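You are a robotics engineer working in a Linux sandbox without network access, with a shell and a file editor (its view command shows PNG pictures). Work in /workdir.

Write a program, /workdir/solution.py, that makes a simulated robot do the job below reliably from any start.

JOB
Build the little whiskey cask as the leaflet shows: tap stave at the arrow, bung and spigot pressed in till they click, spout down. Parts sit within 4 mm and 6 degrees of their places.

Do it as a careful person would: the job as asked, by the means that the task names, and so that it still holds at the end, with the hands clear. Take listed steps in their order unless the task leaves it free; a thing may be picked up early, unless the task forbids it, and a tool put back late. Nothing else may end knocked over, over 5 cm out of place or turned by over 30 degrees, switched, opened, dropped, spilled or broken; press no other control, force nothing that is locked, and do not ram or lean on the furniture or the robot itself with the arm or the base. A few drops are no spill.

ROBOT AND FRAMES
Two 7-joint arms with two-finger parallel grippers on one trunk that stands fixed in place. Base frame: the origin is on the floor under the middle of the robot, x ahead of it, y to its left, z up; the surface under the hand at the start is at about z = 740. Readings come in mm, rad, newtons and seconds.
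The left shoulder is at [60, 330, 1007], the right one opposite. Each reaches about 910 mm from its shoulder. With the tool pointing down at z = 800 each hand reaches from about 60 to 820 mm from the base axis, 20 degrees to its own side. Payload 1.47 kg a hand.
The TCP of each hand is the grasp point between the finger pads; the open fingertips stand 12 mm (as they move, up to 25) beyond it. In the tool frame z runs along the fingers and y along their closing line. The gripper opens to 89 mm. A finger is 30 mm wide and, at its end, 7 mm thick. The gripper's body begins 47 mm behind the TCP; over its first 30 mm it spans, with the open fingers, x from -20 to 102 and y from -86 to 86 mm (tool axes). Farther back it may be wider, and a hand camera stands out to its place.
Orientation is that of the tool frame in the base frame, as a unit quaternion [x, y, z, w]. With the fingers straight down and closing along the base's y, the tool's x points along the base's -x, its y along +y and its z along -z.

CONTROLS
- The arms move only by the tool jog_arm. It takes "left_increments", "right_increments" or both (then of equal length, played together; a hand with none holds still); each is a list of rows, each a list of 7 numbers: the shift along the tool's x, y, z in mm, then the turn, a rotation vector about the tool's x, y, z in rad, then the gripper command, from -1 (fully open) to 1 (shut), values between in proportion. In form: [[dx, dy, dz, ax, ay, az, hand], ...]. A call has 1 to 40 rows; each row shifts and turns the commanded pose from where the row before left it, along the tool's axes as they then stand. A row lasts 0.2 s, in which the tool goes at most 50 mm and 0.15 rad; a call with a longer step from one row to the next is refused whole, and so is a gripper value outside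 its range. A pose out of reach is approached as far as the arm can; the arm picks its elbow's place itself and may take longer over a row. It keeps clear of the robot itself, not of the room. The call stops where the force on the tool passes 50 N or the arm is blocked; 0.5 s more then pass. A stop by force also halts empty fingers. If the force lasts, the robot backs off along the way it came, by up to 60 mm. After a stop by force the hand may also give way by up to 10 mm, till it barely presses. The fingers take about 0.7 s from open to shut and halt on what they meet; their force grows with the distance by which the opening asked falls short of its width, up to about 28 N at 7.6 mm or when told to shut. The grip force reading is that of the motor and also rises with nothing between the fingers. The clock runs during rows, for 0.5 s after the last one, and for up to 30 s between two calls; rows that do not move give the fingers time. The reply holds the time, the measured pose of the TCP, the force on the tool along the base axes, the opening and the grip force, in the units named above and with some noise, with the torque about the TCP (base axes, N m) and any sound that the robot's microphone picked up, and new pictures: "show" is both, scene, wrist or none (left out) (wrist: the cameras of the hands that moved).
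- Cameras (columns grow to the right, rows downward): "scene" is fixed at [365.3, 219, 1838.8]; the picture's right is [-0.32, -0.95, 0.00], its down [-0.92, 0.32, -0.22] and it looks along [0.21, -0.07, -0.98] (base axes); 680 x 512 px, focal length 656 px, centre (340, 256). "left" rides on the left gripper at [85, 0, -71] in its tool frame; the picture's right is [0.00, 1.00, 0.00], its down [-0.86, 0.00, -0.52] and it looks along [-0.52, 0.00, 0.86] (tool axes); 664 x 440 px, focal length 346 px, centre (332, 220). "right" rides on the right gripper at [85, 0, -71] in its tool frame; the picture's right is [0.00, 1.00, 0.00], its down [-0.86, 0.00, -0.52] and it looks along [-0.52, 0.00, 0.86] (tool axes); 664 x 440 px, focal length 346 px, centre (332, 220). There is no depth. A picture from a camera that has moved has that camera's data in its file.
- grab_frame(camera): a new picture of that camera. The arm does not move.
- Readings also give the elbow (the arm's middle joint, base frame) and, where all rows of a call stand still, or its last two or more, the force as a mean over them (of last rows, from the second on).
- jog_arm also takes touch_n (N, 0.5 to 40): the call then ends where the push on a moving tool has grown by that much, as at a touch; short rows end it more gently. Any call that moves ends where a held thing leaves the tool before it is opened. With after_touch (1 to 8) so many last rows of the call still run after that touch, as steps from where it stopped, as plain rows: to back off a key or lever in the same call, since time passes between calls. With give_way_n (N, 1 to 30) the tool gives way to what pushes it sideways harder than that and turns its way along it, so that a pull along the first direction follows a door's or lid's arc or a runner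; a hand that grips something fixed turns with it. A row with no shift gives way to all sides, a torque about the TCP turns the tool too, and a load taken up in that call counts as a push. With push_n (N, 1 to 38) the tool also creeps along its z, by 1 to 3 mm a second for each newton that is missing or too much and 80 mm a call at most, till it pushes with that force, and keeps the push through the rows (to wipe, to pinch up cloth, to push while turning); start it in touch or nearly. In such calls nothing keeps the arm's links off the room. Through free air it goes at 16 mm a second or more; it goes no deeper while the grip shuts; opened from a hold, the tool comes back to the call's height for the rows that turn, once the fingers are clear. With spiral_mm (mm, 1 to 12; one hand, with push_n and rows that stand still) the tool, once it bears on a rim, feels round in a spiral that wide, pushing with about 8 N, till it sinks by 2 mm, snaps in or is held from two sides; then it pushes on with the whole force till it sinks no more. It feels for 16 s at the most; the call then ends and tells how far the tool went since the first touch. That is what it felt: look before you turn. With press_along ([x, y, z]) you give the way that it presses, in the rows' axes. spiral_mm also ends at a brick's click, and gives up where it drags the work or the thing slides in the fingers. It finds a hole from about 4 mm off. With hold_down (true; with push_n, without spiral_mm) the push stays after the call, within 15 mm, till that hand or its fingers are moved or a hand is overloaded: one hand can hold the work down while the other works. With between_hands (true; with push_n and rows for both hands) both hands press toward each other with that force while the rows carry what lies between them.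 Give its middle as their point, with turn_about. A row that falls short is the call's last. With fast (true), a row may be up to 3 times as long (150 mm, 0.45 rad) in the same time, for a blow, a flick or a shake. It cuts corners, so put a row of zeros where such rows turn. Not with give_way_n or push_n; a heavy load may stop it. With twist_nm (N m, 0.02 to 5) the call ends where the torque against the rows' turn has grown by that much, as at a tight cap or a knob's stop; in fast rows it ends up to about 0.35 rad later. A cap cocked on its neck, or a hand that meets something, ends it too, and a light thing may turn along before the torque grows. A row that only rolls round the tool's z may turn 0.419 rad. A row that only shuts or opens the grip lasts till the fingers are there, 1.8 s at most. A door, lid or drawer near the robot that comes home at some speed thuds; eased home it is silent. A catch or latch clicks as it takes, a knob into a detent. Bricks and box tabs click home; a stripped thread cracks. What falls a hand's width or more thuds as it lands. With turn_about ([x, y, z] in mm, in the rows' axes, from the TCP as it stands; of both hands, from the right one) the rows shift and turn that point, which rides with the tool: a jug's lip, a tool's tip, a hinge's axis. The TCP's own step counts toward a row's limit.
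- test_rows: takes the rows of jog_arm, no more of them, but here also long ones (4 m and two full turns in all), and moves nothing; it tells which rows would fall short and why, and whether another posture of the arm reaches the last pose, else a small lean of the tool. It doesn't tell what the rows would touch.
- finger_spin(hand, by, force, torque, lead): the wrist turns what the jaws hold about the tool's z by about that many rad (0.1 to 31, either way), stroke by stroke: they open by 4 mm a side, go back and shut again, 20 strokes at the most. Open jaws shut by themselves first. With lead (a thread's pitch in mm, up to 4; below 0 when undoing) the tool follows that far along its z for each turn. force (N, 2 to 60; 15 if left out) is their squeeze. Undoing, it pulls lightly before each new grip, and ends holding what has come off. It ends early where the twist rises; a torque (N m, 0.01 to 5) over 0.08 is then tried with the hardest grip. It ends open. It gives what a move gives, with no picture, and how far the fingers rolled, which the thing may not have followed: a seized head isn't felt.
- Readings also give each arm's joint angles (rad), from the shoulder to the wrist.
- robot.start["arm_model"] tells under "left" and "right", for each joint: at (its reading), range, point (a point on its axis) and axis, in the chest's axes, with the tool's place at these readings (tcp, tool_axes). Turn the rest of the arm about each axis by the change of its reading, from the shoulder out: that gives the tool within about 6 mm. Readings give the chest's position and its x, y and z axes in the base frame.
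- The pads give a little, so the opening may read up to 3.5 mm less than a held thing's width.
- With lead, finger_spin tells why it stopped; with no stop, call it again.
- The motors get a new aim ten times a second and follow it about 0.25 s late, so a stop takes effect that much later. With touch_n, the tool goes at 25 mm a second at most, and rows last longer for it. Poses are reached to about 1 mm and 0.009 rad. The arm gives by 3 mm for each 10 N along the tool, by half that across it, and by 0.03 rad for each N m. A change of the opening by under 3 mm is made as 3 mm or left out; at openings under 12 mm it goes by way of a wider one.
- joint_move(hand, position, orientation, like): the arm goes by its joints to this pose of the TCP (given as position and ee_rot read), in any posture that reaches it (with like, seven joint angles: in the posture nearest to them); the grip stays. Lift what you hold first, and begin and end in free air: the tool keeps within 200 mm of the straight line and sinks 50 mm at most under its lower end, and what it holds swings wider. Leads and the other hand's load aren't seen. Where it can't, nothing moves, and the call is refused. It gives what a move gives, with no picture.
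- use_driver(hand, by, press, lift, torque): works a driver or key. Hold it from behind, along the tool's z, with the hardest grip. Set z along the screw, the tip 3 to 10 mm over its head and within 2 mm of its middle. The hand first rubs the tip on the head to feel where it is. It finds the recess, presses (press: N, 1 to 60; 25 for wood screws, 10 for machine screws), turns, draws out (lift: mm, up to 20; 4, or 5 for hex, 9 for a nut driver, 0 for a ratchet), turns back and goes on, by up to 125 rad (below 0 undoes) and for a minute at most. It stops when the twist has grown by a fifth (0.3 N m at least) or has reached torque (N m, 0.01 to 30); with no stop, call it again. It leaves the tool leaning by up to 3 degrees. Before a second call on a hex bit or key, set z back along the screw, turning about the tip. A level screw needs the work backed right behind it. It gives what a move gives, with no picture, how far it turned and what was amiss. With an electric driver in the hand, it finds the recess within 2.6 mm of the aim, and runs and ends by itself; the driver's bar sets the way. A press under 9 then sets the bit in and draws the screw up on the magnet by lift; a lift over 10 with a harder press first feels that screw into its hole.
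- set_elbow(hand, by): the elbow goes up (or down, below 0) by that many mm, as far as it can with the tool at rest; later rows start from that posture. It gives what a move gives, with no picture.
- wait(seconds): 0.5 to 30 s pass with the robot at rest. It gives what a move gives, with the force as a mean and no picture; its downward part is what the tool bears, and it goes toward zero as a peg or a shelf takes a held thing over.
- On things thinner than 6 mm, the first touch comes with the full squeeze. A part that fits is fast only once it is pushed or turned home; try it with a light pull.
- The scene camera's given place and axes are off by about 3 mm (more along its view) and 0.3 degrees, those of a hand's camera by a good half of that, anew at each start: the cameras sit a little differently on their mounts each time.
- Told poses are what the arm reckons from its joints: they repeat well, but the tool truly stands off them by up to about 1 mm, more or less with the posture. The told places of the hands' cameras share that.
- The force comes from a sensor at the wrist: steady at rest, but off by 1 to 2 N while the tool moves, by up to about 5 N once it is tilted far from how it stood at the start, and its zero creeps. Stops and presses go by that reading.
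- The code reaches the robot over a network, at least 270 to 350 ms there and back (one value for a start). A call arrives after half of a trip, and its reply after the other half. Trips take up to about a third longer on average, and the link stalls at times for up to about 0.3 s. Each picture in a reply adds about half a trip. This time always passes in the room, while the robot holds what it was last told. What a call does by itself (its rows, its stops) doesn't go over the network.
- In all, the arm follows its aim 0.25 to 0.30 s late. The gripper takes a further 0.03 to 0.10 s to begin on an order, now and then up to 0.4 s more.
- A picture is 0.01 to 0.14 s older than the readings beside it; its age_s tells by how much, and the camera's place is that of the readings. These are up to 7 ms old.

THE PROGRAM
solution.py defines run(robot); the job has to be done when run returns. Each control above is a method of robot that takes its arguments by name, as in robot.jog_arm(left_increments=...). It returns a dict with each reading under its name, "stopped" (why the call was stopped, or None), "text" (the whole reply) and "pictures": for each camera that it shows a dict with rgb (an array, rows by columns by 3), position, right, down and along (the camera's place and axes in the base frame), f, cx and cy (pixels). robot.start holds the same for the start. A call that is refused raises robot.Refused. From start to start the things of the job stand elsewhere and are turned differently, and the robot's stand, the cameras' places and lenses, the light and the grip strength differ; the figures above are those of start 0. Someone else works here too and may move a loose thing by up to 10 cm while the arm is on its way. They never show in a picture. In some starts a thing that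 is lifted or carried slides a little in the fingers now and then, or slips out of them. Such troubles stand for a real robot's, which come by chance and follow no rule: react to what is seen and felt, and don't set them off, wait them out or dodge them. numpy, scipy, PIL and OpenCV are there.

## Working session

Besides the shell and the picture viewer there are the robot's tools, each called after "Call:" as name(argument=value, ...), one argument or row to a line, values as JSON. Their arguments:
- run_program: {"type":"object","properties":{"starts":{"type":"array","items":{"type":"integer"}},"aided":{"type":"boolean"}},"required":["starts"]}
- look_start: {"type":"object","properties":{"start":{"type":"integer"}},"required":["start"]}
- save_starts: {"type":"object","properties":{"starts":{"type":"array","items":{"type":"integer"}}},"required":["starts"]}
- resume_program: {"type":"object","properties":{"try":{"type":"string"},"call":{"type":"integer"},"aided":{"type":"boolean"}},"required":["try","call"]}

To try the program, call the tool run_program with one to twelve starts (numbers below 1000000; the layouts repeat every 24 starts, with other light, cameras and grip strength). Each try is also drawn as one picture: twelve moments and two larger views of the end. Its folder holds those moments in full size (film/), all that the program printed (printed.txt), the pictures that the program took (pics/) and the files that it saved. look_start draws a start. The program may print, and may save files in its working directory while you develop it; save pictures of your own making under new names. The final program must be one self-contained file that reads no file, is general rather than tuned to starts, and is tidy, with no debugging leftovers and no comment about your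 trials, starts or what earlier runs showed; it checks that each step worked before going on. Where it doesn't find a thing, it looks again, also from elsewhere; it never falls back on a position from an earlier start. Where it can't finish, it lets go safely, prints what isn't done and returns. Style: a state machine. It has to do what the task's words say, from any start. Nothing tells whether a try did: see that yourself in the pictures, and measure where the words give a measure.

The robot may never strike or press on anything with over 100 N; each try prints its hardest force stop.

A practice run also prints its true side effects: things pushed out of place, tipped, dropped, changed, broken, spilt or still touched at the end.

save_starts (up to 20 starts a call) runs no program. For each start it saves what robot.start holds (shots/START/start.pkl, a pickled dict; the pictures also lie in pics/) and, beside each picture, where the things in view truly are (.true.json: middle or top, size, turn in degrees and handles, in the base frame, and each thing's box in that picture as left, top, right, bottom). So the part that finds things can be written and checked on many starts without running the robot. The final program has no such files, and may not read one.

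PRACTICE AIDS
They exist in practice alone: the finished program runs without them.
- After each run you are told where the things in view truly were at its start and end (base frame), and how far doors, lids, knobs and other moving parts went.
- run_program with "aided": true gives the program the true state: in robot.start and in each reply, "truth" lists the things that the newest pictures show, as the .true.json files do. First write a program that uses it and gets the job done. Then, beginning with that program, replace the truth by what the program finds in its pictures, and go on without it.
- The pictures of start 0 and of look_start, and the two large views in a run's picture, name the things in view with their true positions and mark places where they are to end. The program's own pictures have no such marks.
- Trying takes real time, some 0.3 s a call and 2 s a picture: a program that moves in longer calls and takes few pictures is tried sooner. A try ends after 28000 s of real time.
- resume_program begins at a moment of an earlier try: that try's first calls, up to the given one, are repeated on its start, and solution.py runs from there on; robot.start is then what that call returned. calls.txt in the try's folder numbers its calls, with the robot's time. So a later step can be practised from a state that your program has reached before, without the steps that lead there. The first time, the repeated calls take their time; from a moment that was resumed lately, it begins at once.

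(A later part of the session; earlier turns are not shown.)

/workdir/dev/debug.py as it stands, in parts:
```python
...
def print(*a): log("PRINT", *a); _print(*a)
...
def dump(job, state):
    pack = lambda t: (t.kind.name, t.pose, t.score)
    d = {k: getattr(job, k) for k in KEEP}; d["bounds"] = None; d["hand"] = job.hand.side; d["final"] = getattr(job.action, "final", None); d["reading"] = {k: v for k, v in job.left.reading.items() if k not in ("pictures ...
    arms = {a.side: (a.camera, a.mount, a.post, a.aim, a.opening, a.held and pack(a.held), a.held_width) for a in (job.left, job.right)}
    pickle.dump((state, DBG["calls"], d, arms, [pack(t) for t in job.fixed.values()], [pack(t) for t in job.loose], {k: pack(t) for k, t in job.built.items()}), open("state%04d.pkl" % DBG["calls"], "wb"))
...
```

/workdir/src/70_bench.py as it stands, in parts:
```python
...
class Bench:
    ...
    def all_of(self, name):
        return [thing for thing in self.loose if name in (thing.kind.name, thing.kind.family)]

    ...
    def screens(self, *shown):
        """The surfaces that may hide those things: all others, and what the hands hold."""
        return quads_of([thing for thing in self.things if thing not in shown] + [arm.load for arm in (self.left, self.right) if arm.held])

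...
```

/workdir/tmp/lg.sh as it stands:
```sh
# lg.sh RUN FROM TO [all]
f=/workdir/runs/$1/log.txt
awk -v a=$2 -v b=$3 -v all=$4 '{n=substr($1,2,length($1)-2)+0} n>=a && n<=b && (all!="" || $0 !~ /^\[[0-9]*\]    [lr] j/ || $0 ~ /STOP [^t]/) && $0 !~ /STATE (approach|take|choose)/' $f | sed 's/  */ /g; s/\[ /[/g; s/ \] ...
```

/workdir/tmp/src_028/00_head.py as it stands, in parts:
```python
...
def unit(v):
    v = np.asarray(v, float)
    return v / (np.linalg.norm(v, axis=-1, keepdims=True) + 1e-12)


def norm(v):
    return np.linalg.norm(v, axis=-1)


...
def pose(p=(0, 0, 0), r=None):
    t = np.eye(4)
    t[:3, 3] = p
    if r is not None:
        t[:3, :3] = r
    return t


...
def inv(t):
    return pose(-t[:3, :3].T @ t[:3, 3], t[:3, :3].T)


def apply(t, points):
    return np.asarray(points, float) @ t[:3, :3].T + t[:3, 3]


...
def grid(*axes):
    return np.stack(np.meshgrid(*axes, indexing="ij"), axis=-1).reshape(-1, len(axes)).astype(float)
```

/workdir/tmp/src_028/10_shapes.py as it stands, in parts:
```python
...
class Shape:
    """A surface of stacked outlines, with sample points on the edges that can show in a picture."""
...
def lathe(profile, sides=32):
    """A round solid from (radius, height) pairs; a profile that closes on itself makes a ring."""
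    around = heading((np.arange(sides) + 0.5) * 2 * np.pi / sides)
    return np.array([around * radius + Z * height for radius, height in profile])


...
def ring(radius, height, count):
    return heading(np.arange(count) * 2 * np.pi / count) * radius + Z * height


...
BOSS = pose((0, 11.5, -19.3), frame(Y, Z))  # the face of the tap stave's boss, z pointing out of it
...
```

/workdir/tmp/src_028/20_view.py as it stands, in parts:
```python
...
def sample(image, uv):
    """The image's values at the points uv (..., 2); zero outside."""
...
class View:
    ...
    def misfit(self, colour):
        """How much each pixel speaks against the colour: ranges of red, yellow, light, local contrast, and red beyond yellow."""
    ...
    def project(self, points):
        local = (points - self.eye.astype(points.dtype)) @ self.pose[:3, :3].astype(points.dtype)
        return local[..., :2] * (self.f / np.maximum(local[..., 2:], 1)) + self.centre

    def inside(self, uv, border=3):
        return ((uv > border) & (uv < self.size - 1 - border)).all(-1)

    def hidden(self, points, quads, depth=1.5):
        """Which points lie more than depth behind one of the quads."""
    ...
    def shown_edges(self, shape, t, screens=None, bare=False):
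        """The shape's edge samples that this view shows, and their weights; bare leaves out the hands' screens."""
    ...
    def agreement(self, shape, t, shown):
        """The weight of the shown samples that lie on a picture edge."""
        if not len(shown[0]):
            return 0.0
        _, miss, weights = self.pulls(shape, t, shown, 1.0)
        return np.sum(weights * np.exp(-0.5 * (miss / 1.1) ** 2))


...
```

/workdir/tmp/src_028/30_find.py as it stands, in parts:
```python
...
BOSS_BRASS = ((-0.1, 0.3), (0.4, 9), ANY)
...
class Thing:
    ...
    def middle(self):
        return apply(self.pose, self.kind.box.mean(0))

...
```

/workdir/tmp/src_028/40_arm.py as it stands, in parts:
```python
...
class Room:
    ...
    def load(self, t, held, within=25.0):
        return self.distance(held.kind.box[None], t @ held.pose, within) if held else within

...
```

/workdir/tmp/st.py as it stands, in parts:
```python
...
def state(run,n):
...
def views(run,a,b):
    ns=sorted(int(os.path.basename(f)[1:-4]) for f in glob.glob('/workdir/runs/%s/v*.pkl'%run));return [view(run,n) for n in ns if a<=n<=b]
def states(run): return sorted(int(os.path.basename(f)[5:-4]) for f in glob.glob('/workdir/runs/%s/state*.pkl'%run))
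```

Call:
run_program(
  starts=[460,465,472,473,475,476],
  aided=true,
)

```text
start 460: the program ran to its end; ended at 310 s after 164 calls; force stops 0; side effects: none; picture: runs/029_start460/film.png
truly, at the start (base frame, mm): cask stand middle [587.0, 58.0, 761.0], turned -94.0 degrees; tap stave middle [423.0, 366.0, 808.0], turned -70.0 degrees; oak stave middle [400.0, 262.0, 749.0], turned -174.0 degrees; oak stave middle [404.0, 188.0, 755.0], turned 105.0 degrees; oak stave middle [510.0, 515.0, 748.0], turned -165.0 degrees; oak stave middle [493.0, 309.0, 754.0], turned -162.0 degrees; oak stave middle [615.0, 251.0, 754.0], turned 1.0 degrees; oak stave middle [566.0, 526.0, 748.0], turned 13.0 degrees; oak stave middle [780.0, 243.0, 802.0], turned 63.0 degrees; iron hoop middle [573.0, -130.0, 746.0], turned 1.0 degrees; copper hoop middle [729.0, -110.0, 746.0], turned -81.0 degrees; brass hoop middle [399.0, -237.0, 746.0], turned -123.0 degrees; cask head middle [694.0, -270.0, 754.0], turned -9.0 degrees; bung middle [705.0, 27.0, 752.0], turned 179.0 degrees; brass spigot middle [754.0, 144.0, 773.0], turned -79.0 degrees; stave holder middle [526.0, 327.0, 750.0], turned -70.0 degrees
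truly, at the end (base frame, mm): cask stand middle [587.0, 58.0, 761.0], turned -94.0 degrees; tap stave middle [547.0, 60.0, 826.0], turned -95.0 degrees; oak stave middle [400.0, 262.0, 749.0], turned -174.0 degrees; oak stave middle [404.0, 188.0, 755.0], turned 105.0 degrees; oak stave middle [510.0, 515.0, 748.0], turned -165.0 degrees; oak stave middle [493.0, 309.0, 754.0], turned -162.0 degrees; oak stave middle [615.0, 251.0, 754.0], turned 1.0 degrees; oak stave middle [566.0, 526.0, 748.0], turned 13.0 degrees; oak stave middle [780.0, 243.0, 802.0], turned 63.0 degrees; iron hoop middle [573.0, -130.0, 746.0], turned 1.0 degrees; copper hoop middle [729.0, -110.0, 746.0], turned -81.0 degrees; brass hoop middle [399.0, -237.0, 746.0], turned -123.0 degrees; cask head middle [694.0, -270.0, 754.0], turned -9.0 degrees; bung middle [705.0, 27.0, 752.0], turned 179.0 degrees; brass spigot middle [754.0, 144.0, 773.0], turned -79.0 degrees; tap holder middle [758.0, 119.0, 753.0], turned -79.0 degrees
set_down: the tap stave isn't where it should be
END choose built 1 calls 164

start 465: the program ran to its end; ended at 259 s after 129 calls; force stops 0; side effects: none; picture: runs/029_start465/film.png
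truly, at the start (base frame, mm): cask stand middle [560.0, 58.0, 761.0], turned -98.0 degrees; tap stave middle [566.0, 357.0, 808.0], turned -90.0 degrees; oak stave middle [370.0, 273.0, 748.0], turned 38.0 degrees; oak stave middle [545.0, 251.0, 762.0], turned 98.0 degrees; oak stave middle [623.0, 461.0, 748.0], turned 23.0 degrees; oak stave middle [648.0, 285.0, 808.0], turned -90.0 degrees; oak stave middle [618.0, 232.0, 808.0], turned 18.0 degrees; oak stave middle [844.0, 440.0, 748.0], turned -103.0 degrees; oak stave middle [761.0, 302.0, 761.0], turned 95.0 degrees; iron hoop middle [522.0, -104.0, 746.0], turned -89.0 degrees; copper hoop middle [731.0, -74.0, 746.0], turned -95.0 degrees; brass hoop middle [538.0, -262.0, 746.0], turned -171.0 degrees; cask head middle [830.0, -235.0, 754.0], turned -80.0 degrees; bung middle [805.0, 38.0, 752.0], turned -18.0 degrees; brass spigot middle [738.0, 111.0, 773.0], turned -95.0 degrees; finial middle [570.0, -405.0, 759.0], turned -90.0 degrees
truly, at the end (base frame, mm): cask stand middle [560.0, 58.0, 761.0], turned -98.0 degrees; tap stave middle [425.0, 286.0, 751.0], turned -18.0 degrees; oak stave middle [370.0, 273.0, 749.0], turned 32.0 degrees; oak stave middle [545.0, 251.0, 762.0], turned 98.0 degrees; oak stave middle [623.0, 461.0, 748.0], turned 23.0 degrees; oak stave middle [648.0, 285.0, 808.0], turned -90.0 degrees; oak stave middle [522.0, 64.0, 826.0], turned -98.0 degrees; oak stave middle [844.0, 440.0, 748.0], turned -103.0 degrees; oak stave middle [761.0, 302.0, 761.0], turned 95.0 degrees; iron hoop middle [522.0, -104.0, 746.0], turned -89.0 degrees; copper hoop middle [731.0, -74.0, 746.0], turned -95.0 degrees; brass hoop middle [538.0, -262.0, 746.0], turned -171.0 degrees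; cask head middle [830.0, -235.0, 754.0], turned -80.0 degrees; bung middle [805.0, 38.0, 752.0], turned -18.0 degrees; brass spigot middle [738.0, 111.0, 773.0], turned -95.0 degrees; tap holder middle [735.0, 86.0, 753.0], turned -95.0 degrees
END choose built 1 calls 129

start 472: the program ran to its end; ended at 437 s after 234 calls; force stops 0; side effects: none; picture: runs/029_start472/film.png
truly, at the start (base frame, mm): cask stand middle [555.0, 66.0, 761.0], turned -93.0 degrees; tap stave middle [566.0, 357.0, 808.0], turned -90.0 degrees; oak stave middle [568.0, 285.0, 808.0], turned -90.0 degrees; oak stave middle [653.0, 133.0, 755.0], turned 29.0 degrees; oak stave middle [597.0, 480.0, 748.0], turned -116.0 degrees; oak stave middle [682.0, 310.0, 767.0], turned 93.0 degrees; oak stave middle [665.0, 268.0, 772.0], turned -148.0 degrees; oak stave middle [756.0, 407.0, 749.0], turned 27.0 degrees; oak stave middle [840.0, 318.0, 748.0], turned -48.0 degrees; iron hoop middle [453.0, -144.0, 746.0], turned -169.0 degrees; copper hoop middle [718.0, -94.0, 746.0], turned -84.0 degrees; brass hoop middle [602.0, -297.0, 746.0], turned -3.0 degrees; cask head middle [752.0, -230.0, 754.0], turned 179.0 degrees; bung middle [736.0, 22.0, 762.0], turned -114.0 degrees; brass spigot middle [758.0, 70.0, 773.0], turned -114.0 degrees; finial middle [570.0, -405.0, 759.0], turned -90.0 degrees
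truly, at the end (base frame, mm): cask stand middle [555.0, 66.0, 761.0], turned -93.0 degrees; tap stave middle [515.0, 69.0, 826.0], turned -92.0 degrees; oak stave middle [568.0, 285.0, 808.0], turned -90.0 degrees; oak stave middle [653.0, 133.0, 755.0], turned 29.0 degrees; oak stave middle [461.0, 239.0, 802.0], turned 180.0 degrees; oak stave middle [682.0, 311.0, 767.0], turned 93.0 degrees; oak stave middle [421.0, 361.0, 802.0], turned -30.0 degrees; oak stave middle [756.0, 407.0, 749.0], turned 27.0 degrees; oak stave middle [840.0, 318.0, 748.0], turned -48.0 degrees; iron hoop middle [453.0, -144.0, 746.0], turned -169.0 degrees; copper hoop middle [718.0, -94.0, 746.0], turned -84.0 degrees; brass hoop middle [602.0, -297.0, 746.0], turned -3.0 degrees; cask head middle [752.0, -230.0, 754.0], turned 179.0 degrees; bung middle [736.0, 22.0, 762.0], turned -114.0 degrees; brass spigot middle [758.0, 70.0, 773.0], turned -114.0 degrees; tap holder middle [747.0, 47.0, 753.0], turned -114.0 degrees
END choose built 1 calls 233

start 473: the program ran to its end; ended at 535 s after 271 calls; force stops 0; side effects: none; picture: runs/029_start473/film.png
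truly, at the start (base frame, mm): cask stand middle [613.0, 52.0, 761.0], turned -87.0 degrees; tap stave middle [566.0, 357.0, 808.0], turned -90.0 degrees; oak stave middle [614.0, 301.0, 754.0], turned -4.0 degrees; oak stave middle [497.0, 252.0, 748.0], turned 170.0 degrees; oak stave middle [629.0, 508.0, 748.0], turned -23.0 degrees; oak stave middle [699.0, 235.0, 754.0], turned -167.0 degrees; oak stave middle [648.0, 213.0, 808.0], turned -90.0 degrees; oak stave middle [728.0, 357.0, 808.0], turned -90.0 degrees; oak stave middle [779.0, 353.0, 748.0], turned -17.0 degrees; iron hoop middle [569.0, -114.0, 746.0], turned -85.0 degrees; copper hoop middle [734.0, -112.0, 746.0], turned -90.0 degrees; brass hoop middle [606.0, -257.0, 746.0], turned -93.0 degrees; cask head middle [763.0, -285.0, 754.0], turned 50.0 degrees; bung middle [747.0, -12.0, 752.0], turned 38.0 degrees; brass spigot middle [763.0, 104.0, 773.0], turned -104.0 degrees; finial middle [570.0, -405.0, 759.0], turned -90.0 degrees
truly, at the end (base frame, mm): cask stand middle [613.0, 52.0, 761.0], turned -87.0 degrees; tap stave middle [572.0, 49.0, 826.0], turned -88.0 degrees; oak stave middle [613.0, 301.0, 754.0], turned -4.0 degrees; oak stave middle [480.0, 260.0, 802.0], turned 180.0 degrees; oak stave middle [629.0, 508.0, 748.0], turned -23.0 degrees; oak stave middle [700.0, 235.0, 754.0], turned -167.0 degrees; oak stave middle [648.0, 213.0, 808.0], turned -90.0 degrees; oak stave middle [728.0, 357.0, 808.0], turned -90.0 degrees; oak stave middle [779.0, 353.0, 748.0], turned -17.0 degrees; iron hoop middle [569.0, -114.0, 746.0], turned -85.0 degrees; copper hoop middle [734.0, -112.0, 746.0], turned -90.0 degrees; brass hoop middle [606.0, -257.0, 746.0], turned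 -93.0 degrees; cask head middle [763.0, -285.0, 754.0], turned 50.0 degrees; bung middle [747.0, -12.0, 752.0], turned 38.0 degrees; brass spigot middle [763.0, 104.0, 773.0], turned -104.0 degrees; tap holder middle [755.0, 80.0, 753.0], turned -104.0 degrees
take: the tap stave slipped out of the left hand
END choose built 1 calls 271

start 475: the program ran to its end; ended at 431 s after 231 calls; force stops 0; side effects: none; picture: runs/029_start475/film.png
truly, at the start (base frame, mm): cask stand middle [592.0, 60.0, 761.0], turned -90.0 degrees; tap stave middle [566.0, 357.0, 808.0], turned -90.0 degrees; oak stave middle [567.0, 286.0, 808.0], turned -90.0 degrees; oak stave middle [607.0, 213.0, 756.0], turned -167.0 degrees; oak stave middle [728.0, 456.0, 748.0], turned 65.0 degrees; oak stave middle [643.0, 314.0, 769.0], turned -120.0 degrees; oak stave middle [705.0, 277.0, 761.0], turned 173.0 degrees; oak stave middle [801.0, 294.0, 774.0], turned 45.0 degrees; oak stave middle [829.0, 319.0, 748.0], turned -51.0 degrees; iron hoop middle [409.0, -56.0, 746.0], turned -150.0 degrees; copper hoop middle [687.0, -98.0, 746.0], turned 78.0 degrees; brass hoop middle [573.0, -263.0, 746.0], turned -10.0 degrees; cask head middle [737.0, -275.0, 754.0], turned -128.0 degrees; bung middle [734.0, 71.0, 762.0], turned -97.0 degrees; brass spigot middle [742.0, 124.0, 773.0], turned -97.0 degrees; stave holder middle [650.0, 285.0, 750.0], turned -90.0 degrees
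truly, at the end (base frame, mm): cask stand middle [592.0, 60.0, 761.0], turned -90.0 degrees; tap stave middle [552.0, 62.0, 826.0], turned -90.0 degrees; oak stave middle [567.0, 286.0, 808.0], turned -90.0 degrees; oak stave middle [607.0, 213.0, 756.0], turned -167.0 degrees; oak stave middle [728.0, 456.0, 748.0], turned 65.0 degrees; oak stave middle [459.0, 339.0, 802.0], turned 176.0 degrees; oak stave middle [705.0, 277.0, 761.0], turned 173.0 degrees; oak stave middle [340.0, 320.0, 802.0], turned -30.0 degrees; oak stave middle [830.0, 319.0, 748.0], turned -49.0 degrees; iron hoop middle [409.0, -56.0, 746.0], turned -150.0 degrees; copper hoop middle [687.0, -98.0, 746.0], turned 78.0 degrees; brass hoop middle [573.0, -263.0, 746.0], turned -10.0 degrees; cask head middle [737.0, -275.0, 754.0], turned -128.0 degrees; bung middle [734.0, 71.0, 762.0], turned -97.0 degrees; brass spigot middle [742.0, 124.0, 773.0], turned -97.0 degrees; tap holder middle [738.0, 99.0, 753.0], turned -97.0 degrees
END choose built 1 calls 229

start 476: the program ran to its end; ended at 304 s after 166 calls; force stops 0; side effects: none; picture: runs/029_start476/film.png
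truly, at the start (base frame, mm): cask stand middle [565.0, 59.0, 761.0], turned -80.0 degrees; tap stave middle [453.0, 350.0, 808.0], turned -59.0 degrees; oak stave middle [491.0, 289.0, 808.0], turned -59.0 degrees; oak stave middle [643.0, 228.0, 748.0], turned 117.0 degrees; oak stave middle [414.0, 434.0, 748.0], turned 76.0 degrees; oak stave middle [534.0, 420.0, 764.0], turned 34.0 degrees; oak stave middle [591.0, 268.0, 808.0], turned -59.0 degrees; oak stave middle [880.0, 354.0, 748.0], turned 23.0 degrees; oak stave middle [845.0, 304.0, 748.0], turned 19.0 degrees; iron hoop middle [581.0, -108.0, 746.0], turned -86.0 degrees; copper hoop middle [733.0, -102.0, 746.0], turned -88.0 degrees; brass hoop middle [424.0, -234.0, 746.0], turned -152.0 degrees; cask head middle [765.0, -244.0, 754.0], turned -20.0 degrees; bung middle [704.0, 11.0, 752.0], turned 130.0 degrees; brass spigot middle [733.0, 127.0, 773.0], turned -90.0 degrees; stave holder middle [561.0, 332.0, 750.0], turned -59.0 degrees
truly, at the end (base frame, mm): cask stand middle [565.0, 59.0, 761.0], turned -80.0 degrees; tap stave middle [526.0, 53.0, 826.0], turned -80.0 degrees; oak stave middle [491.0, 289.0, 808.0], turned -59.0 degrees; oak stave middle [643.0, 228.0, 748.0], turned 117.0 degrees; oak stave middle [414.0, 434.0, 748.0], turned 76.0 degrees; oak stave middle [534.0, 420.0, 764.0], turned 34.0 degrees; oak stave middle [591.0, 268.0, 808.0], turned -59.0 degrees; oak stave middle [880.0, 354.0, 748.0], turned 23.0 degrees; oak stave middle [845.0, 304.0, 748.0], turned 19.0 degrees; iron hoop middle [581.0, -108.0, 746.0], turned -86.0 degrees; copper hoop middle [733.0, -102.0, 746.0], turned -88.0 degrees; brass hoop middle [424.0, -234.0, 746.0], turned -152.0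 degrees; cask head middle [765.0, -244.0, 754.0], turned -20.0 degrees; bung middle [704.0, 11.0, 752.0], turned 130.0 degrees; brass spigot middle [733.0, 127.0, 773.0], turned -90.0 degrees; tap holder middle [731.0, 102.0, 753.0], turned -90.0 degrees
END choose built 1 calls 165
```

```bash
cd /workdir; echo 'dict()' > dev/conf.txt; W=150 bash tmp/lg.sh 029_start465 38 129 | cut -c1-140 | head -50; grep -n "BOSS" src/*.py | cut -c1-170
```

```text
[40] refit tap stave True 0.63 [565.8 358.5 807.8] tilt 0.3 [-0.3 0.8 0.5 -0.1 0.3 0.6] ERR [-0.2 1.5 -0.2]
[40] recheck oak stave True [647. 287. 809.] [-0.3 1.1 1. 0. -0.1 -0.1]
[40] TAKE left tap stave [566. 358. 808.] tilt 0 cost 2.5 final 0 width 11.5 open 27.5 at [0. -2.7 60.4] way [0. 0. -1.] down 0
[46] feel left -0.4
[49] STATE set_down
[54] load 0.62 [1.2 -0.2 -1.7 0.3 0.1 0.8] ERR [-1.8 1.5 1.]
[59] load 0.62 [0.3 -0.1 0. 0. -0.4 0.2] ERR [-1.1 1.6 1.]
[63] feel left 0.6
[67] refit tap stave False 0.00 [438.8 318.4 795.6] tilt 28.6 [0. 0. 0. 0. 0. 0.] ERR [13.8 32.4 44.6]
[67] PRINT seek tap stave
[72] PRINT EXP done
[72] STATE survey built 0 real 221
[96] recheck oak stave False [370. 274. 749.] [0. 0. 0. 0. 0. 0.]
[96] missing [] strays 0
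[96] stand 0.66 [560. 59. 761.] tilt 0
[96] rack 0.60 [649. 286. 751.] tilt 0
[96] holder 0.69 [734. 86. 754.] tilt 0
[96] leaflet 0.81 [893. 67. 873.] tilt 0
[96] head 0.72 [829. -235. 754.] tilt 0
[96] iron hoop 0.70 [523. -104. 746.] tilt 0
[96] copper hoop 0.80 [731. -74. 746.] tilt 0
[96] brass hoop 0.75 [538. -261. 747.] tilt 0
[96] spigot 0.66 [738. 111. 774.] tilt 2
[96] bung 0.58 [805. 38. 752.] tilt 91
[96] oak stave 0.61 [843. 439. 749.] tilt 90
[96] oak stave 0.67 [760. 302. 762.] tilt 111
[96] oak stave 0.70 [545. 252. 762.] tilt 72
[96] oak stave 0.66 [647. 286. 808.] tilt 0
[96] tap stave 0.68 [617. 231. 808.] tilt 0
[96] oak stave 0.59 [623. 461. 749.] tilt 90
[96] oak stave 0.61 [425. 287. 749.] tilt 88
[96] oak stave 0.60 [369. 274. 750.] tilt 98
[100] refit tap stave True 0.61 [617.2 231.6 808.6] tilt 0.4 [-0.1 0.5 0.9 0.1 0.7 -0.2] ERR [-0.8 -0.4 0.6]
[100] recheck spigot True [737. 112. 774.] [-0.2 0.9 -0.3 0.2 0.4 -0.5]
[100] TAKE left tap stave [617. 232. 809.] tilt 0 cost 1.7 final 1 width 11.5 open 27.5 at [0. -2.7 60.4] way [0. 0. -1.] down 0
[105] feel left -0.7
[108] STATE set_stave built 0 real 286
[113] load 0.58 [1.5 -0.1 0.4 0.1 0.8 0.6] ERR [-2. 0.9 -1.]
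[116] feel left 0.7
[118] load 0.58 [0.6 -0.1 -0.1 0.4 0.3 -0.4] ERR [-1.8 0.9 -0.7]
[118] sighted True [-0.4 0.3 -0. -0. 0. 0.3]
[122] feel left -0.6
[123] feel left 14.5
[129] refit tap stave True 0.56 [520.2 64.5 827.] tilt 2.1 [1. 1. 2.1 2.6 -0.1 -0.9] ERR [-1.8 0.5 1.]
[129] CONFIRM 0 ok ERR [-2. 0.2 0.5] stand ERR [-0.3 0.5 -0.2]
[129] END choose built 1 real 352
src/10_shapes.py:86:BOSS = pose((0, 11.5, -19.3), frame(Y, Z))  # the face of the tap stave's boss, z pointing out of it
src/10_shapes.py:88:TAP_STAVE = Shape(stave_rings(), apply(BOSS, lathe([(11, -5), (11, 0), (6.8, 0), (4.9, -2)], 16)), spacing=4)
src/30_find.py:12:BOSS_BRASS = ((-0.1, 0.3), (0.4, 9), ANY)
src/70_bench.py:246:            points = apply(stave.pose @ BOSS, ring(8.8, 0.5, 10))
src/70_bench.py:247:            facing = [v for v in views if unit(apply(inv(stave.pose @ BOSS), v.eye))[2] > 0.2]
src/70_bench.py:250:            brass = sum(sample(v.open - v.misfit(BOSS_BRASS), u).sum() for v, u in zip(facing, uv))
src/70_bench.py:263:            middle, front = (stave.pose @ BOSS)[:3, [3, 2]].T
```

```bash
cd /workdir/tmp; sed -n 1,75p ../src/30_find.py; sed -n 22,84p ../src/20_view.py; cat > t32.py <<'EOF'
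from st import *
run='029_start465'
j,_=state(run,96);V=views(run,73,96)
ims=[]
for st in j.all_of('stave'):
    if st.tilt>0.1: continue
    for v in V:
        c=unit(apply(inv(st.pose@BOSS),v.eye))[2]
        if c>0.2:
            u=v.project((st.pose@BOSS)[:3,3]);
            if v.inside(u[None],20)[0]:
                x,y=u.astype(int);im=cv2.resize(v.rgb[max(y-20,0):y+20,max(x-20,0):x+20,::-1],(200,200),interpolation=cv2.INTER_CUBIC)
                for p in v.project(apply(st.pose@BOSS,ring(8.8,.5,10))): cv2.circle(im,tuple(((p-[x-20,y-20]+.5)*5).astype(int).tolist()),2,(0,255,0),-1)
                cv2.putText(im,'%s %.2f'%(st.kind.name[:3],c),(2,14),0,.5,(255,255,255));ims.append(im)
cv2.imwrite('o.png',np.hstack(ims[:7]))
EOF
timeout 200 python3 t32.py
```

```text
# ---------------------------------------------------------------- finding things

ANY = (-9, 9)
OAK = ((0.055, 0.5), (-0.08, 9), ANY)
PALE_OAK = ((0.035, 0.25), (-0.1, 0.25), ANY)
GREY = ((-9, -0.06), (-9, -0.15), (-9, 1.6))
UMBER = ((-0.11, 0.14), (-9, -0.07), (-9, 1.6))
PAPER = ((-9, -0.04), (-9, -0.1), (0.6, 9))
IRON = ((-9, 0.08), (-9, 0.15), ANY, (-9, 0.8))
COPPER = ((0.15, 9), (0.03, 9), ANY)
BRASS = ((-0.1, 0.3), (0.22, 9), ANY)
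BOSS_BRASS = ((-0.1, 0.3), (0.4, 9), ANY)
LABEL = ((-0.2, 0.3), (0.12, 9), ANY)
WALNUT = ((0.04, 0.45), (-9, 0.12), ANY, ANY, (0.12, 9))
QUARTERS = [turn(2, k * np.pi / 2) for k in range(4)]


class Kind:
    """What a thing looks like: its shape, a rough outline for searching, and points of its core with their colour.

    rests are the poses in which it stands on the bench; a loose thing may also lie any other way.
    """

    def __init__(self, name, shape, rough, colour, core, rests=(SAME,), flips=(SAME,), loose=True, cell=4.0):
        self.name, self.shape, self.rough, self.colour = name, shape, rough, colour
        self.core, self.rests, self.flips = np.array(core, np.float32), np.array(rests), flips
        self.loose, self.cell = loose, cell
        self.family = name.split()[-1]
        self.round = self.family in ("hoop", "head", "bung")
        self.slack = FREE if loose else FLAT
        self.box = np.array([shape.corners.min(0), shape.corners.max(0)])
        self.size = norm(self.box[1] - self.box[0])

    def skin(self):
        """Points all over the surface, closely enough spaced to keep a finger clear of it."""
        return surface_points(self.shape.quads, 2.0 if self.size < 400 else 7.0)

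    def dots(self):
        """Fewer of them, enough for the gripper's body and the arm."""
        return thinned(self.skin, 6.0)

    def tree(self):
        return cKDTree(self.skin)


class Thing:
    """A thing of a kind at a pose, with the share of its edges that the pictures bore out."""

    def __init__(self, kind, t, score=0.0):
        self.kind, self.pose, self.score = kind, t, score
        self.laid = False  # whether the robot has laid it down where it is
        self.plain = False  # whether a stave is known not to be the tap stave

    @property
    def middle(self):
        return apply(self.pose, self.kind.box.mean(0))

    @property
    def quads(self):
        return self.kind.shape.placed(self.pose)

    @property
    def core(self):
        return apply(self.pose, self.kind.core)

    @property
    def skin(self):
        return apply(self.pose, self.kind.skin)

    @property
    def dots(self):
        return apply(self.pose, self.kind.dots)
class View:
    """One picture with its camera pose, its colours relative to the bench, and its edges."""

    def __init__(self, picture, mount=np.eye(4), screens=(), bench=None):
        self.told = camera_pose(picture)
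        self.pose = self.told @ mount
        self.f = float(picture["f"])
        self.centre = np.array([picture["cx"], picture["cy"]], np.float32) - 0.5
        self.size = np.array(picture["rgb"].shape[1::-1])
        self.screens = np.concatenate([np.zeros((0, 4, 3))] + list(screens))
        # Highlights are compressed by the camera; undoing that keeps colours alike in sun and shade.
        curve = np.interp(np.arange(256), [0, 190, 218, 245, 255], [0, 190, 222, 267, 297]).astype(np.float32)
        rgb = blur(curve[picture["rgb"]], 0.6)
        smooth = blur(rgb, 0.9) + 4
        red, yellow = np.log(smooth[..., 0] / smooth[..., 1]), np.log(smooth[..., 1] / smooth[..., 2])
        self.bench = self.bench_colour(smooth, red, yellow) if bench is None else bench
        self.red, self.yellow = red - self.bench[0], yellow - self.bench[1]
        self.light = smooth[..., 1] / np.float32(self.bench[2])
        self.contrast = self.light / cv2.morphologyEx(self.light, cv2.MORPH_CLOSE, np.ones((17, 17), np.uint8))
        self.clipped = smooth[..., 0] > 288
        r, g, b = cv2.split(rgb)
        k_red, k_yellow = np.exp(self.bench[:2]).astype(np.float32)
        channels = cv2.merge([(r + g + b) / 3, 2.5 * (r / k_red - g), g - k_yellow * b])
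        scale = 1 / (blur(channels[..., 0].copy(), 4) + 15)
        gx, gy = (cv2.Scharr(channels, -1, *d, scale=1 / 32) for d in ((1, 0), (0, 1)))
        # Edges as vectors of the doubled angle, so that only the part across a given line can be read off.
        doubled = np.dstack([(gx * gx - gy * gy).sum(2), 2 * (gx * gy).sum(2)])
        self.edges = doubled * (scale / (np.sqrt(norm(doubled)) + 1e-6))[..., None]
        self.open = (~self.mask(self.screens, 3)).astype(np.float32)
        self.misfits = {}

    def misfit(self, colour):
        """How much each pixel speaks against the colour: ranges of red, yellow, light, local contrast, and red beyond yellow."""
        if colour not in self.misfits:
            if len(self.misfits) > 3:
                self.misfits.clear()
            match, images = 1, (self.red, self.yellow, self.light, self.contrast, self.red - self.yellow)
            for image, (low, high), soft in zip(images, colour, (0.05, 0.07, 0.2, 0.15, 0.07)):
                match = match * np.clip(0.5 + np.minimum(image - low, high - image) / soft, 0, 1)
            self.misfits[colour] = np.where(self.clipped, np.minimum(1 - match, 0.4), 1 - match) * self.open
        return self.misfits[colour]

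    def nearness(self):
        """For eight directions, how near each pixel is to an edge of that direction; stacked into one image."""
        planes = []
        for angle in np.arange(8) * np.pi / 4:
            strength = np.maximum(0, -self.edges @ heading(angle)[:2].astype(np.float32)) ** 2
            plane = strength / (strength + (1.3 * EDGE) ** 2)
            for _ in range(5):
                plane = np.maximum(plane, 0.82 * cv2.dilate(plane, np.ones((3, 3), np.uint8)))
            planes.append((255 * plane * self.open).astype(np.uint8))
        return np.concatenate(planes)

    def bench_colour(self, smooth, red, yellow):
        """The commonest wood colour in the picture: two colour ratios and its brightness."""
        wood = (smooth[..., 1] > 30) & (smooth[..., 0] < 235) & (red > 0.08) & (yellow > 0.22)
        if wood.sum() < 500:
            return np.array([0.22, 0.4, 100], np.float32)
        counts, bins = np.histogram(red[wood], np.arange(0, 0.7, 0.01))
        wood &= np.abs(red - bins[ndimage.gaussian_filter1d(counts.astype(float), 1.5).argmax()] - 0.005) < 0.04
        return np.array([np.median(c[wood]) for c in (red, yellow, smooth[..., 1])], np.float32)
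```

View /workdir/tmp/o.png

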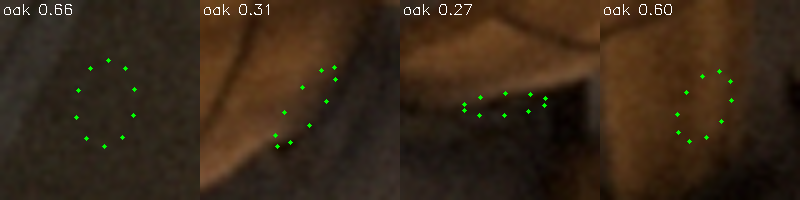

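```bash
cd /workdir/tmp; sed -n 1,13p ../src/20_view.py; cat > t32.py <<'EOF'
from st import *
run='029_start465'
j,_=state(run,96);V=views(run,73,96)
ims=[]
for st in j.all_of('tap stave'):
    for v in V:
        c=unit(apply(inv(st.pose@BOSS),v.eye))[2]
        P=apply(st.pose@BOSS,ring(8.8,.5,10));u=v.project(P[~v.hidden(P,j.screens(st))])
        print(v.d['side'],'%.2f'%c,u.mean(0) if len(u) else None,sample(v.open,u).sum(),sample(v.open-v.misfit(BOSS_BRASS),u).sum())
        if c>0.2 and len(u) and sample(v.open,u).sum()>1:
            x,y=np.clip(u.mean(0),30,v.size-30).astype(int);im=cv2.resize(v.rgb[y-30:y+30,x-30:x+30,::-1],(300,300),interpolation=cv2.INTER_CUBIC)
            for p in u: cv2.circle(im,tuple(((p-[x-30,y-30]+.5)*5).astype(int).tolist()),2,(0,255,0),-1)
            ims.append(im);print(v.bench)
cv2.imwrite('o.png',np.hstack(ims[:5]))
EOF
timeout 200 python3 t32.py
```

```text
# ---------------------------------------------------------------- pictures and fitting shapes to them

def sample(image, uv):
    """The image's values at the points uv (..., 2); zero outside."""
    flat = np.asarray(uv, np.float32).reshape(-1, 2)
    n = len(flat)
    padded = np.zeros((n // 512 + 1, 512, 2), np.float32)
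    padded.reshape(-1, 2)[:n] = flat
    values = cv2.remap(image, padded, None, cv2.INTER_LINEAR, borderMode=cv2.BORDER_CONSTANT)
    return values.reshape((-1,) + image.shape[2:])[:n].reshape(uv.shape[:-1] + image.shape[2:])


right 0.55 [-16.76 477.63] 0.0 0.0
right 0.73 [-107.47  362.98] 0.0 0.0
right 0.76 [-119.21  482.47] 0.0 0.0
right 0.50 [  8.79 278.44] 10.0 7.1313334
[ 0.24  0.42 91.68]
right 0.33 [ 80.46 -53.17] 0.0 0.0
left -0.17 [168.25 280.82] 0.0 0.0
left 0.06 [270.79 242.94] 10.0 0.0
left 0.07 [430.23 343.76] 10.0 0.0
left -0.52 [590.23 364.46] 5.0 1.9645729
left -0.71 [518.96 199.08] 10.0 0.0
left -0.69 [358.29  17.84] 10.0 0.52806383
```

View /workdir/tmp/o.png

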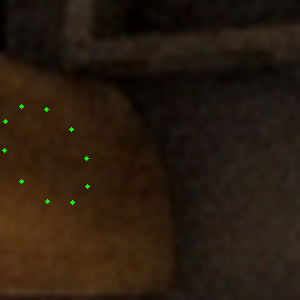

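```bash
cd /workdir/tmp; cat > t33.py <<'EOF'
from st import *
import re
RIM=Shape(apply(BOSS, lathe([(11, -5), (11, 0), (6.8, 0), (4.9, -2)], 16)), spacing=2)
rows=[]
for run in sys.argv[2:]:
    ns=states(run)
    if not ns: continue
    n=ns[0]
    if n>60:
        # exp runs: the first dump comes after the scenario; use the survey before it
        first=max(0,n-25)
    else: first=0
    j,_=state(run,n);V=views(run,first,n)
    for v in V: v.pose=v.told@getattr(j,v.d['side']).mount
    for st in j.all_of('stave'):
        pts=apply(st.pose@BOSS,ring(8.8,.5,10));sur=apply(st.pose@BOSS,grid((-16,16,-20,20),(-6,0,6),[-3.5]))
        for v in V:
            c=unit(apply(inv(st.pose@BOSS),v.eye))[2]
            if c<.2: continue
            sc=j.screens(st)
            u=v.project(pts[~v.hidden(pts,sc)]);w=v.project(sur[~v.hidden(sur,sc)])
            seen=sample(v.open,u).sum()
            if seen<1: continue
            m=v.open-v.misfit(BOSS_BRASS)
            sh=v.shown_edges(RIM,st.pose,sc)
            rows.append((run,st.kind.name=='tap stave',tuple(st.middle.round()),c,norm(v.eye-st.middle),seen,sample(m,u).sum(),sample(v.open,w).sum(),sample(m,w).sum(),sh[1].sum(),v.agreement(RIM,st.pose,sh),
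               float(np.median(sample(v.yellow-v.red,u))),float(np.median(sample(v.yellow-v.red,w))) if len(w) else 0))
pickle.dump(rows,open(sys.argv[1],'wb'))
EOF
R=$(cd ../runs; ls -d 026_* 027_* 028_* 029_*); A=$(echo "$R" | awk 'NR%2'); B=$(echo "$R" | awk 'NR%2==0'); (timeout 550 python3 t33.py ra.pkl $A & timeout 550 python3 t33.py rb.pkl $B; wait) 2>&1 | tail -5
cat > t34.py <<'EOF'
import pickle,numpy as np,collections
rows=pickle.load(open('ra.pkl','rb'))+pickle.load(open('rb.pkl','rb'))
G=collections.defaultdict(list)
for r in rows: G[r[:3]].append(r[3:])
T=[];O=[]
for k,g in G.items():
    g=np.array(g,float);s=g.sum(0)
    (T if k[1] else O).append((s[3]/(s[2]+3),s[5]/(s[4]+1e-6),s[7]/(s[6]+3),s[2],np.average(g[:,8]-g[:,9],weights=g[:,2]),k[0],k[2]))
for name,L in(('tap',T),('oak',O)):
    print(name,len(L))
    for x in sorted(L,key=lambda x:x[0] if name=='tap' else -x[0])[:9]: print('  ring %.2f sur %.2f edge %.2f seen %.0f dy %.2f'%x[:5],x[5])
    a=np.array([x[:5] for x in L]);print('  edge pct',np.percentile(a[:,2],[0,10,50,90,100]).round(2),'ring-sur',np.percentile(a[:,0]-a[:,1],[0,10,50,90,100]).round(2),'dy',np.percentile(a[:,4],[0,10,50,90,100]).round(2))
EOF
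python3 t34.py
```

```text
    from lib import *
  File "/workdir/tmp/lib.py", line 18, in <module>
    def shape_fit(make,x0,obs,sig,its=6,slack=FREE):
                                              ^^^^
NameError: name 'FREE' is not definedTraceback (most recent call last):
  File "/workdir/tmp/t34.py", line 2, in <module>
    rows=pickle.load(open('ra.pkl','rb'))+pickle.load(open('rb.pkl','rb'))
                     ~~~~^^^^^^^^^^^^^^^
FileNotFoundError: [Errno 2] No such file or directory: 'ra.pkl'
```

```bash
cd /workdir/tmp; ls -la ra.pkl rb.pkl 2>&1; R=$(cd ../runs; ls -d 026_* 027_* 028_* 029_*); A=$(echo "$R" | awk 'NR%2');  timeout 550 python3 t33.py ra.pkl $A 2>&1 | tail -5; python3 t34.py
```

```text
ls: cannot access 'ra.pkl': No such file or directory
-rw-r--r-- 1 agent agent 40699 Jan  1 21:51 rb.pkl
tap 22
  ring 0.48 sur 0.05 edge 0.71 seen 20 dy 0.25 026_start428
  ring 0.48 sur 0.23 edge 0.68 seen 20 dy 0.20 027_start443
  ring 0.55 sur 0.30 edge 0.72 seen 20 dy 0.24 027_start450
  ring 0.57 sur 0.25 edge 0.60 seen 20 dy 0.31 026_start426
  ring 0.60 sur 0.17 edge 0.62 seen 10 dy 0.37 027_start440
  ring 0.65 sur 0.18 edge 0.67 seen 10 dy 0.35 026_start408
  ring 0.67 sur 0.24 edge 0.73 seen 20 dy 0.29 027_start437
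  ring 0.68 sur 0.21 edge 0.71 seen 20 dy 0.41 026_start429
  ring 0.69 sur 0.18 edge 0.69 seen 12 dy 0.37 027_start447
  edge pct [0.6  0.66 0.69 0.73 0.73] ring-sur [0.25 0.33 0.47 0.63 0.72] dy [0.2  0.25 0.36 0.42 0.48]
oak 82
  ring 0.36 sur 0.23 edge 0.20 seen 40 dy 0.02 029_start465
  ring 0.20 sur 0.17 edge 0.26 seen 40 dy -0.03 028_start457
  ring 0.19 sur 0.12 edge 0.18 seen 26 dy -0.04 027_start440
  ring 0.19 sur 0.18 edge 0.61 seen 10 dy 0.20 026_start412
  ring 0.16 sur 0.27 edge 0.20 seen 24 dy 0.07 026_start431
  ring 0.16 sur 0.13 edge 0.29 seen 40 dy -0.03 028_start464
  ring 0.15 sur 0.29 edge 0.20 seen 20 dy -0.05 027_start444
  ring 0.10 sur 0.07 edge 0.20 seen 30 dy -0.01 026_start409
  ring 0.10 sur 0.02 edge 0.20 seen 35 dy 0.00 027_start443
  edge pct [0.04 0.09 0.18 0.29 0.61] ring-sur [-0.14 -0.01  0.    0.01  0.13] dy [-0.08 -0.05 -0.01  0.02  0.2 ]
```

```bash
cd /workdir/tmp; cat >> t34.py <<'EOF'
print()
for x in sorted(O,key=lambda x:-x[2])[:7]: print('  ring %.2f sur %.2f edge %.2f seen %.0f dy %.2f'%x[:5],x[5],x[6])
R=np.array([r[3:] for r in rows if r[8]>0],float);t=np.array([r[1] for r in rows if r[8]>0])
for lo,hi in((.2,.35),(.35,.5),(.5,.7),(.7,1)):
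    k=(R[:,0]>lo)&(R[:,0]<=hi)&(R[:,2]>8)
    e=R[:,7]/(R[:,6]+3)
    print(lo,hi,'tap',(k&t).sum(),np.percentile(e[k&t],[0,50,100]).round(2) if (k&t).any() else '','oak',(k&~t).sum(),np.percentile(e[k&~t],[0,50,95,100]).round(2),'weights',np.percentile(R[k,6],[0,50,100]).round())
EOF
python3 t34.py | tail -12; grep -h "stave" ../runs/026_start412/log.txt | sed -n 9,18p | cut -c1-80; ls ../runs | grep -c "02[6-9]_"; sed -n 80,92p ../src/10_shapes.py
```

```text
  ring 0.19 sur 0.18 edge 0.61 seen 10 dy 0.20 026_start412 (np.float64(423.0), np.float64(366.0), np.float64(808.0))
  ring 0.00 sur 0.00 edge 0.49 seen 40 dy -0.00 029_start473 (np.float64(728.0), np.float64(358.0), np.float64(809.0))
  ring 0.00 sur 0.01 edge 0.47 seen 40 dy -0.03 028_start468 (np.float64(648.0), np.float64(213.0), np.float64(809.0))
  ring 0.00 sur 0.00 edge 0.36 seen 40 dy -0.08 028_start462 (np.float64(610.0), np.float64(196.0), np.float64(808.0))
  ring 0.00 sur 0.00 edge 0.36 seen 40 dy 0.01 029_start460 (np.float64(565.0), np.float64(526.0), np.float64(749.0))
  ring 0.00 sur 0.00 edge 0.36 seen 40 dy -0.01 028_start464 (np.float64(743.0), np.float64(157.0), np.float64(754.0))
  ring 0.00 sur 0.00 edge 0.36 seen 10 dy -0.07 026_start408 (np.float64(508.0), np.float64(322.0), np.float64(807.0))
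0.2 0.35 tap 6 [0.56 0.67 0.71] oak 7 [0.24 0.25 0.56 0.61] weights [54. 55. 55.]
0.35 0.5 tap 24 [0.62 0.69 0.74] oak 3 [0.13 0.16 0.2  0.2 ] weights [54. 55. 56.]
0.5 0.7 tap 2 [0.62 0.68 0.74] oak 28 [0.09 0.21 0.3  0.34] weights [40. 55. 56.]
0.7 1 tap 0  oak 9 [0.09 0.16 0.22 0.23] weights [54. 55. 55.]
[38] refit oak stave True 0.65 [423.2 365.6 808.4] tilt 0.4 [-0.3 -0.4  1.  -0.3
[38] refit oak stave True 0.66 [613.4 249.9 753.5] tilt 90.0 [-0.1 -0.2  1.1  0.
[38] refit oak stave True 0.68 [778.9 242.6 802.5] tilt 0.2 [ 0.3  0.8 -0.   0. 
[38] refit oak stave True 0.65 [564.4 525.2 750. ] tilt 90.6 [-0.6  0.2  0.1 -0.
[38] refit oak stave True 0.68 [508.5 513.3 748.7] tilt 89.7 [-0.4  0.   0.1  0.
[38] refit oak stave True 0.70 [492.  308.1 754. ] tilt 89.3 [-0.2  0.2  0.4 -0.
[38] refit oak stave True 0.61 [403.2 186.7 755.7] tilt 90.2 [-0.4 -0.6  0.2 -0.
[38] refit oak stave True 0.58 [397.5 261.4 750.3] tilt 83.7 [-1.  -0.2  0.8  0.
[38]    oak stave 0.65 [423. 366. 808.] tilt 0
[38]    oak stave 0.66 [613. 250. 754.] tilt 90
38
def ring(radius, height, count):
    return heading(np.arange(count) * 2 * np.pi / count) * radius + Z * height


APOTHEM = 42.0
GROOVE_FLOOR, RIM = 24.0, 42.0
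BOSS = pose((0, 11.5, -19.3), frame(Y, Z))  # the face of the tap stave's boss, z pointing out of it
STAVE = Shape(stave_rings(), spacing=4)
TAP_STAVE = Shape(stave_rings(), apply(BOSS, lathe([(11, -5), (11, 0), (6.8, 0), (4.9, -2)], 16)), spacing=4)

# The stand about the middle of its ring, x toward the arrow.
STAND = Shape(block((-69, 94), (-69, 69), (0, 11)),
              lathe([(59.7, 11), (59.7, 41.4), (57.3, 41.4), (55.3, 39.4), (55.3, GROOVE_FLOOR)], 40),
```

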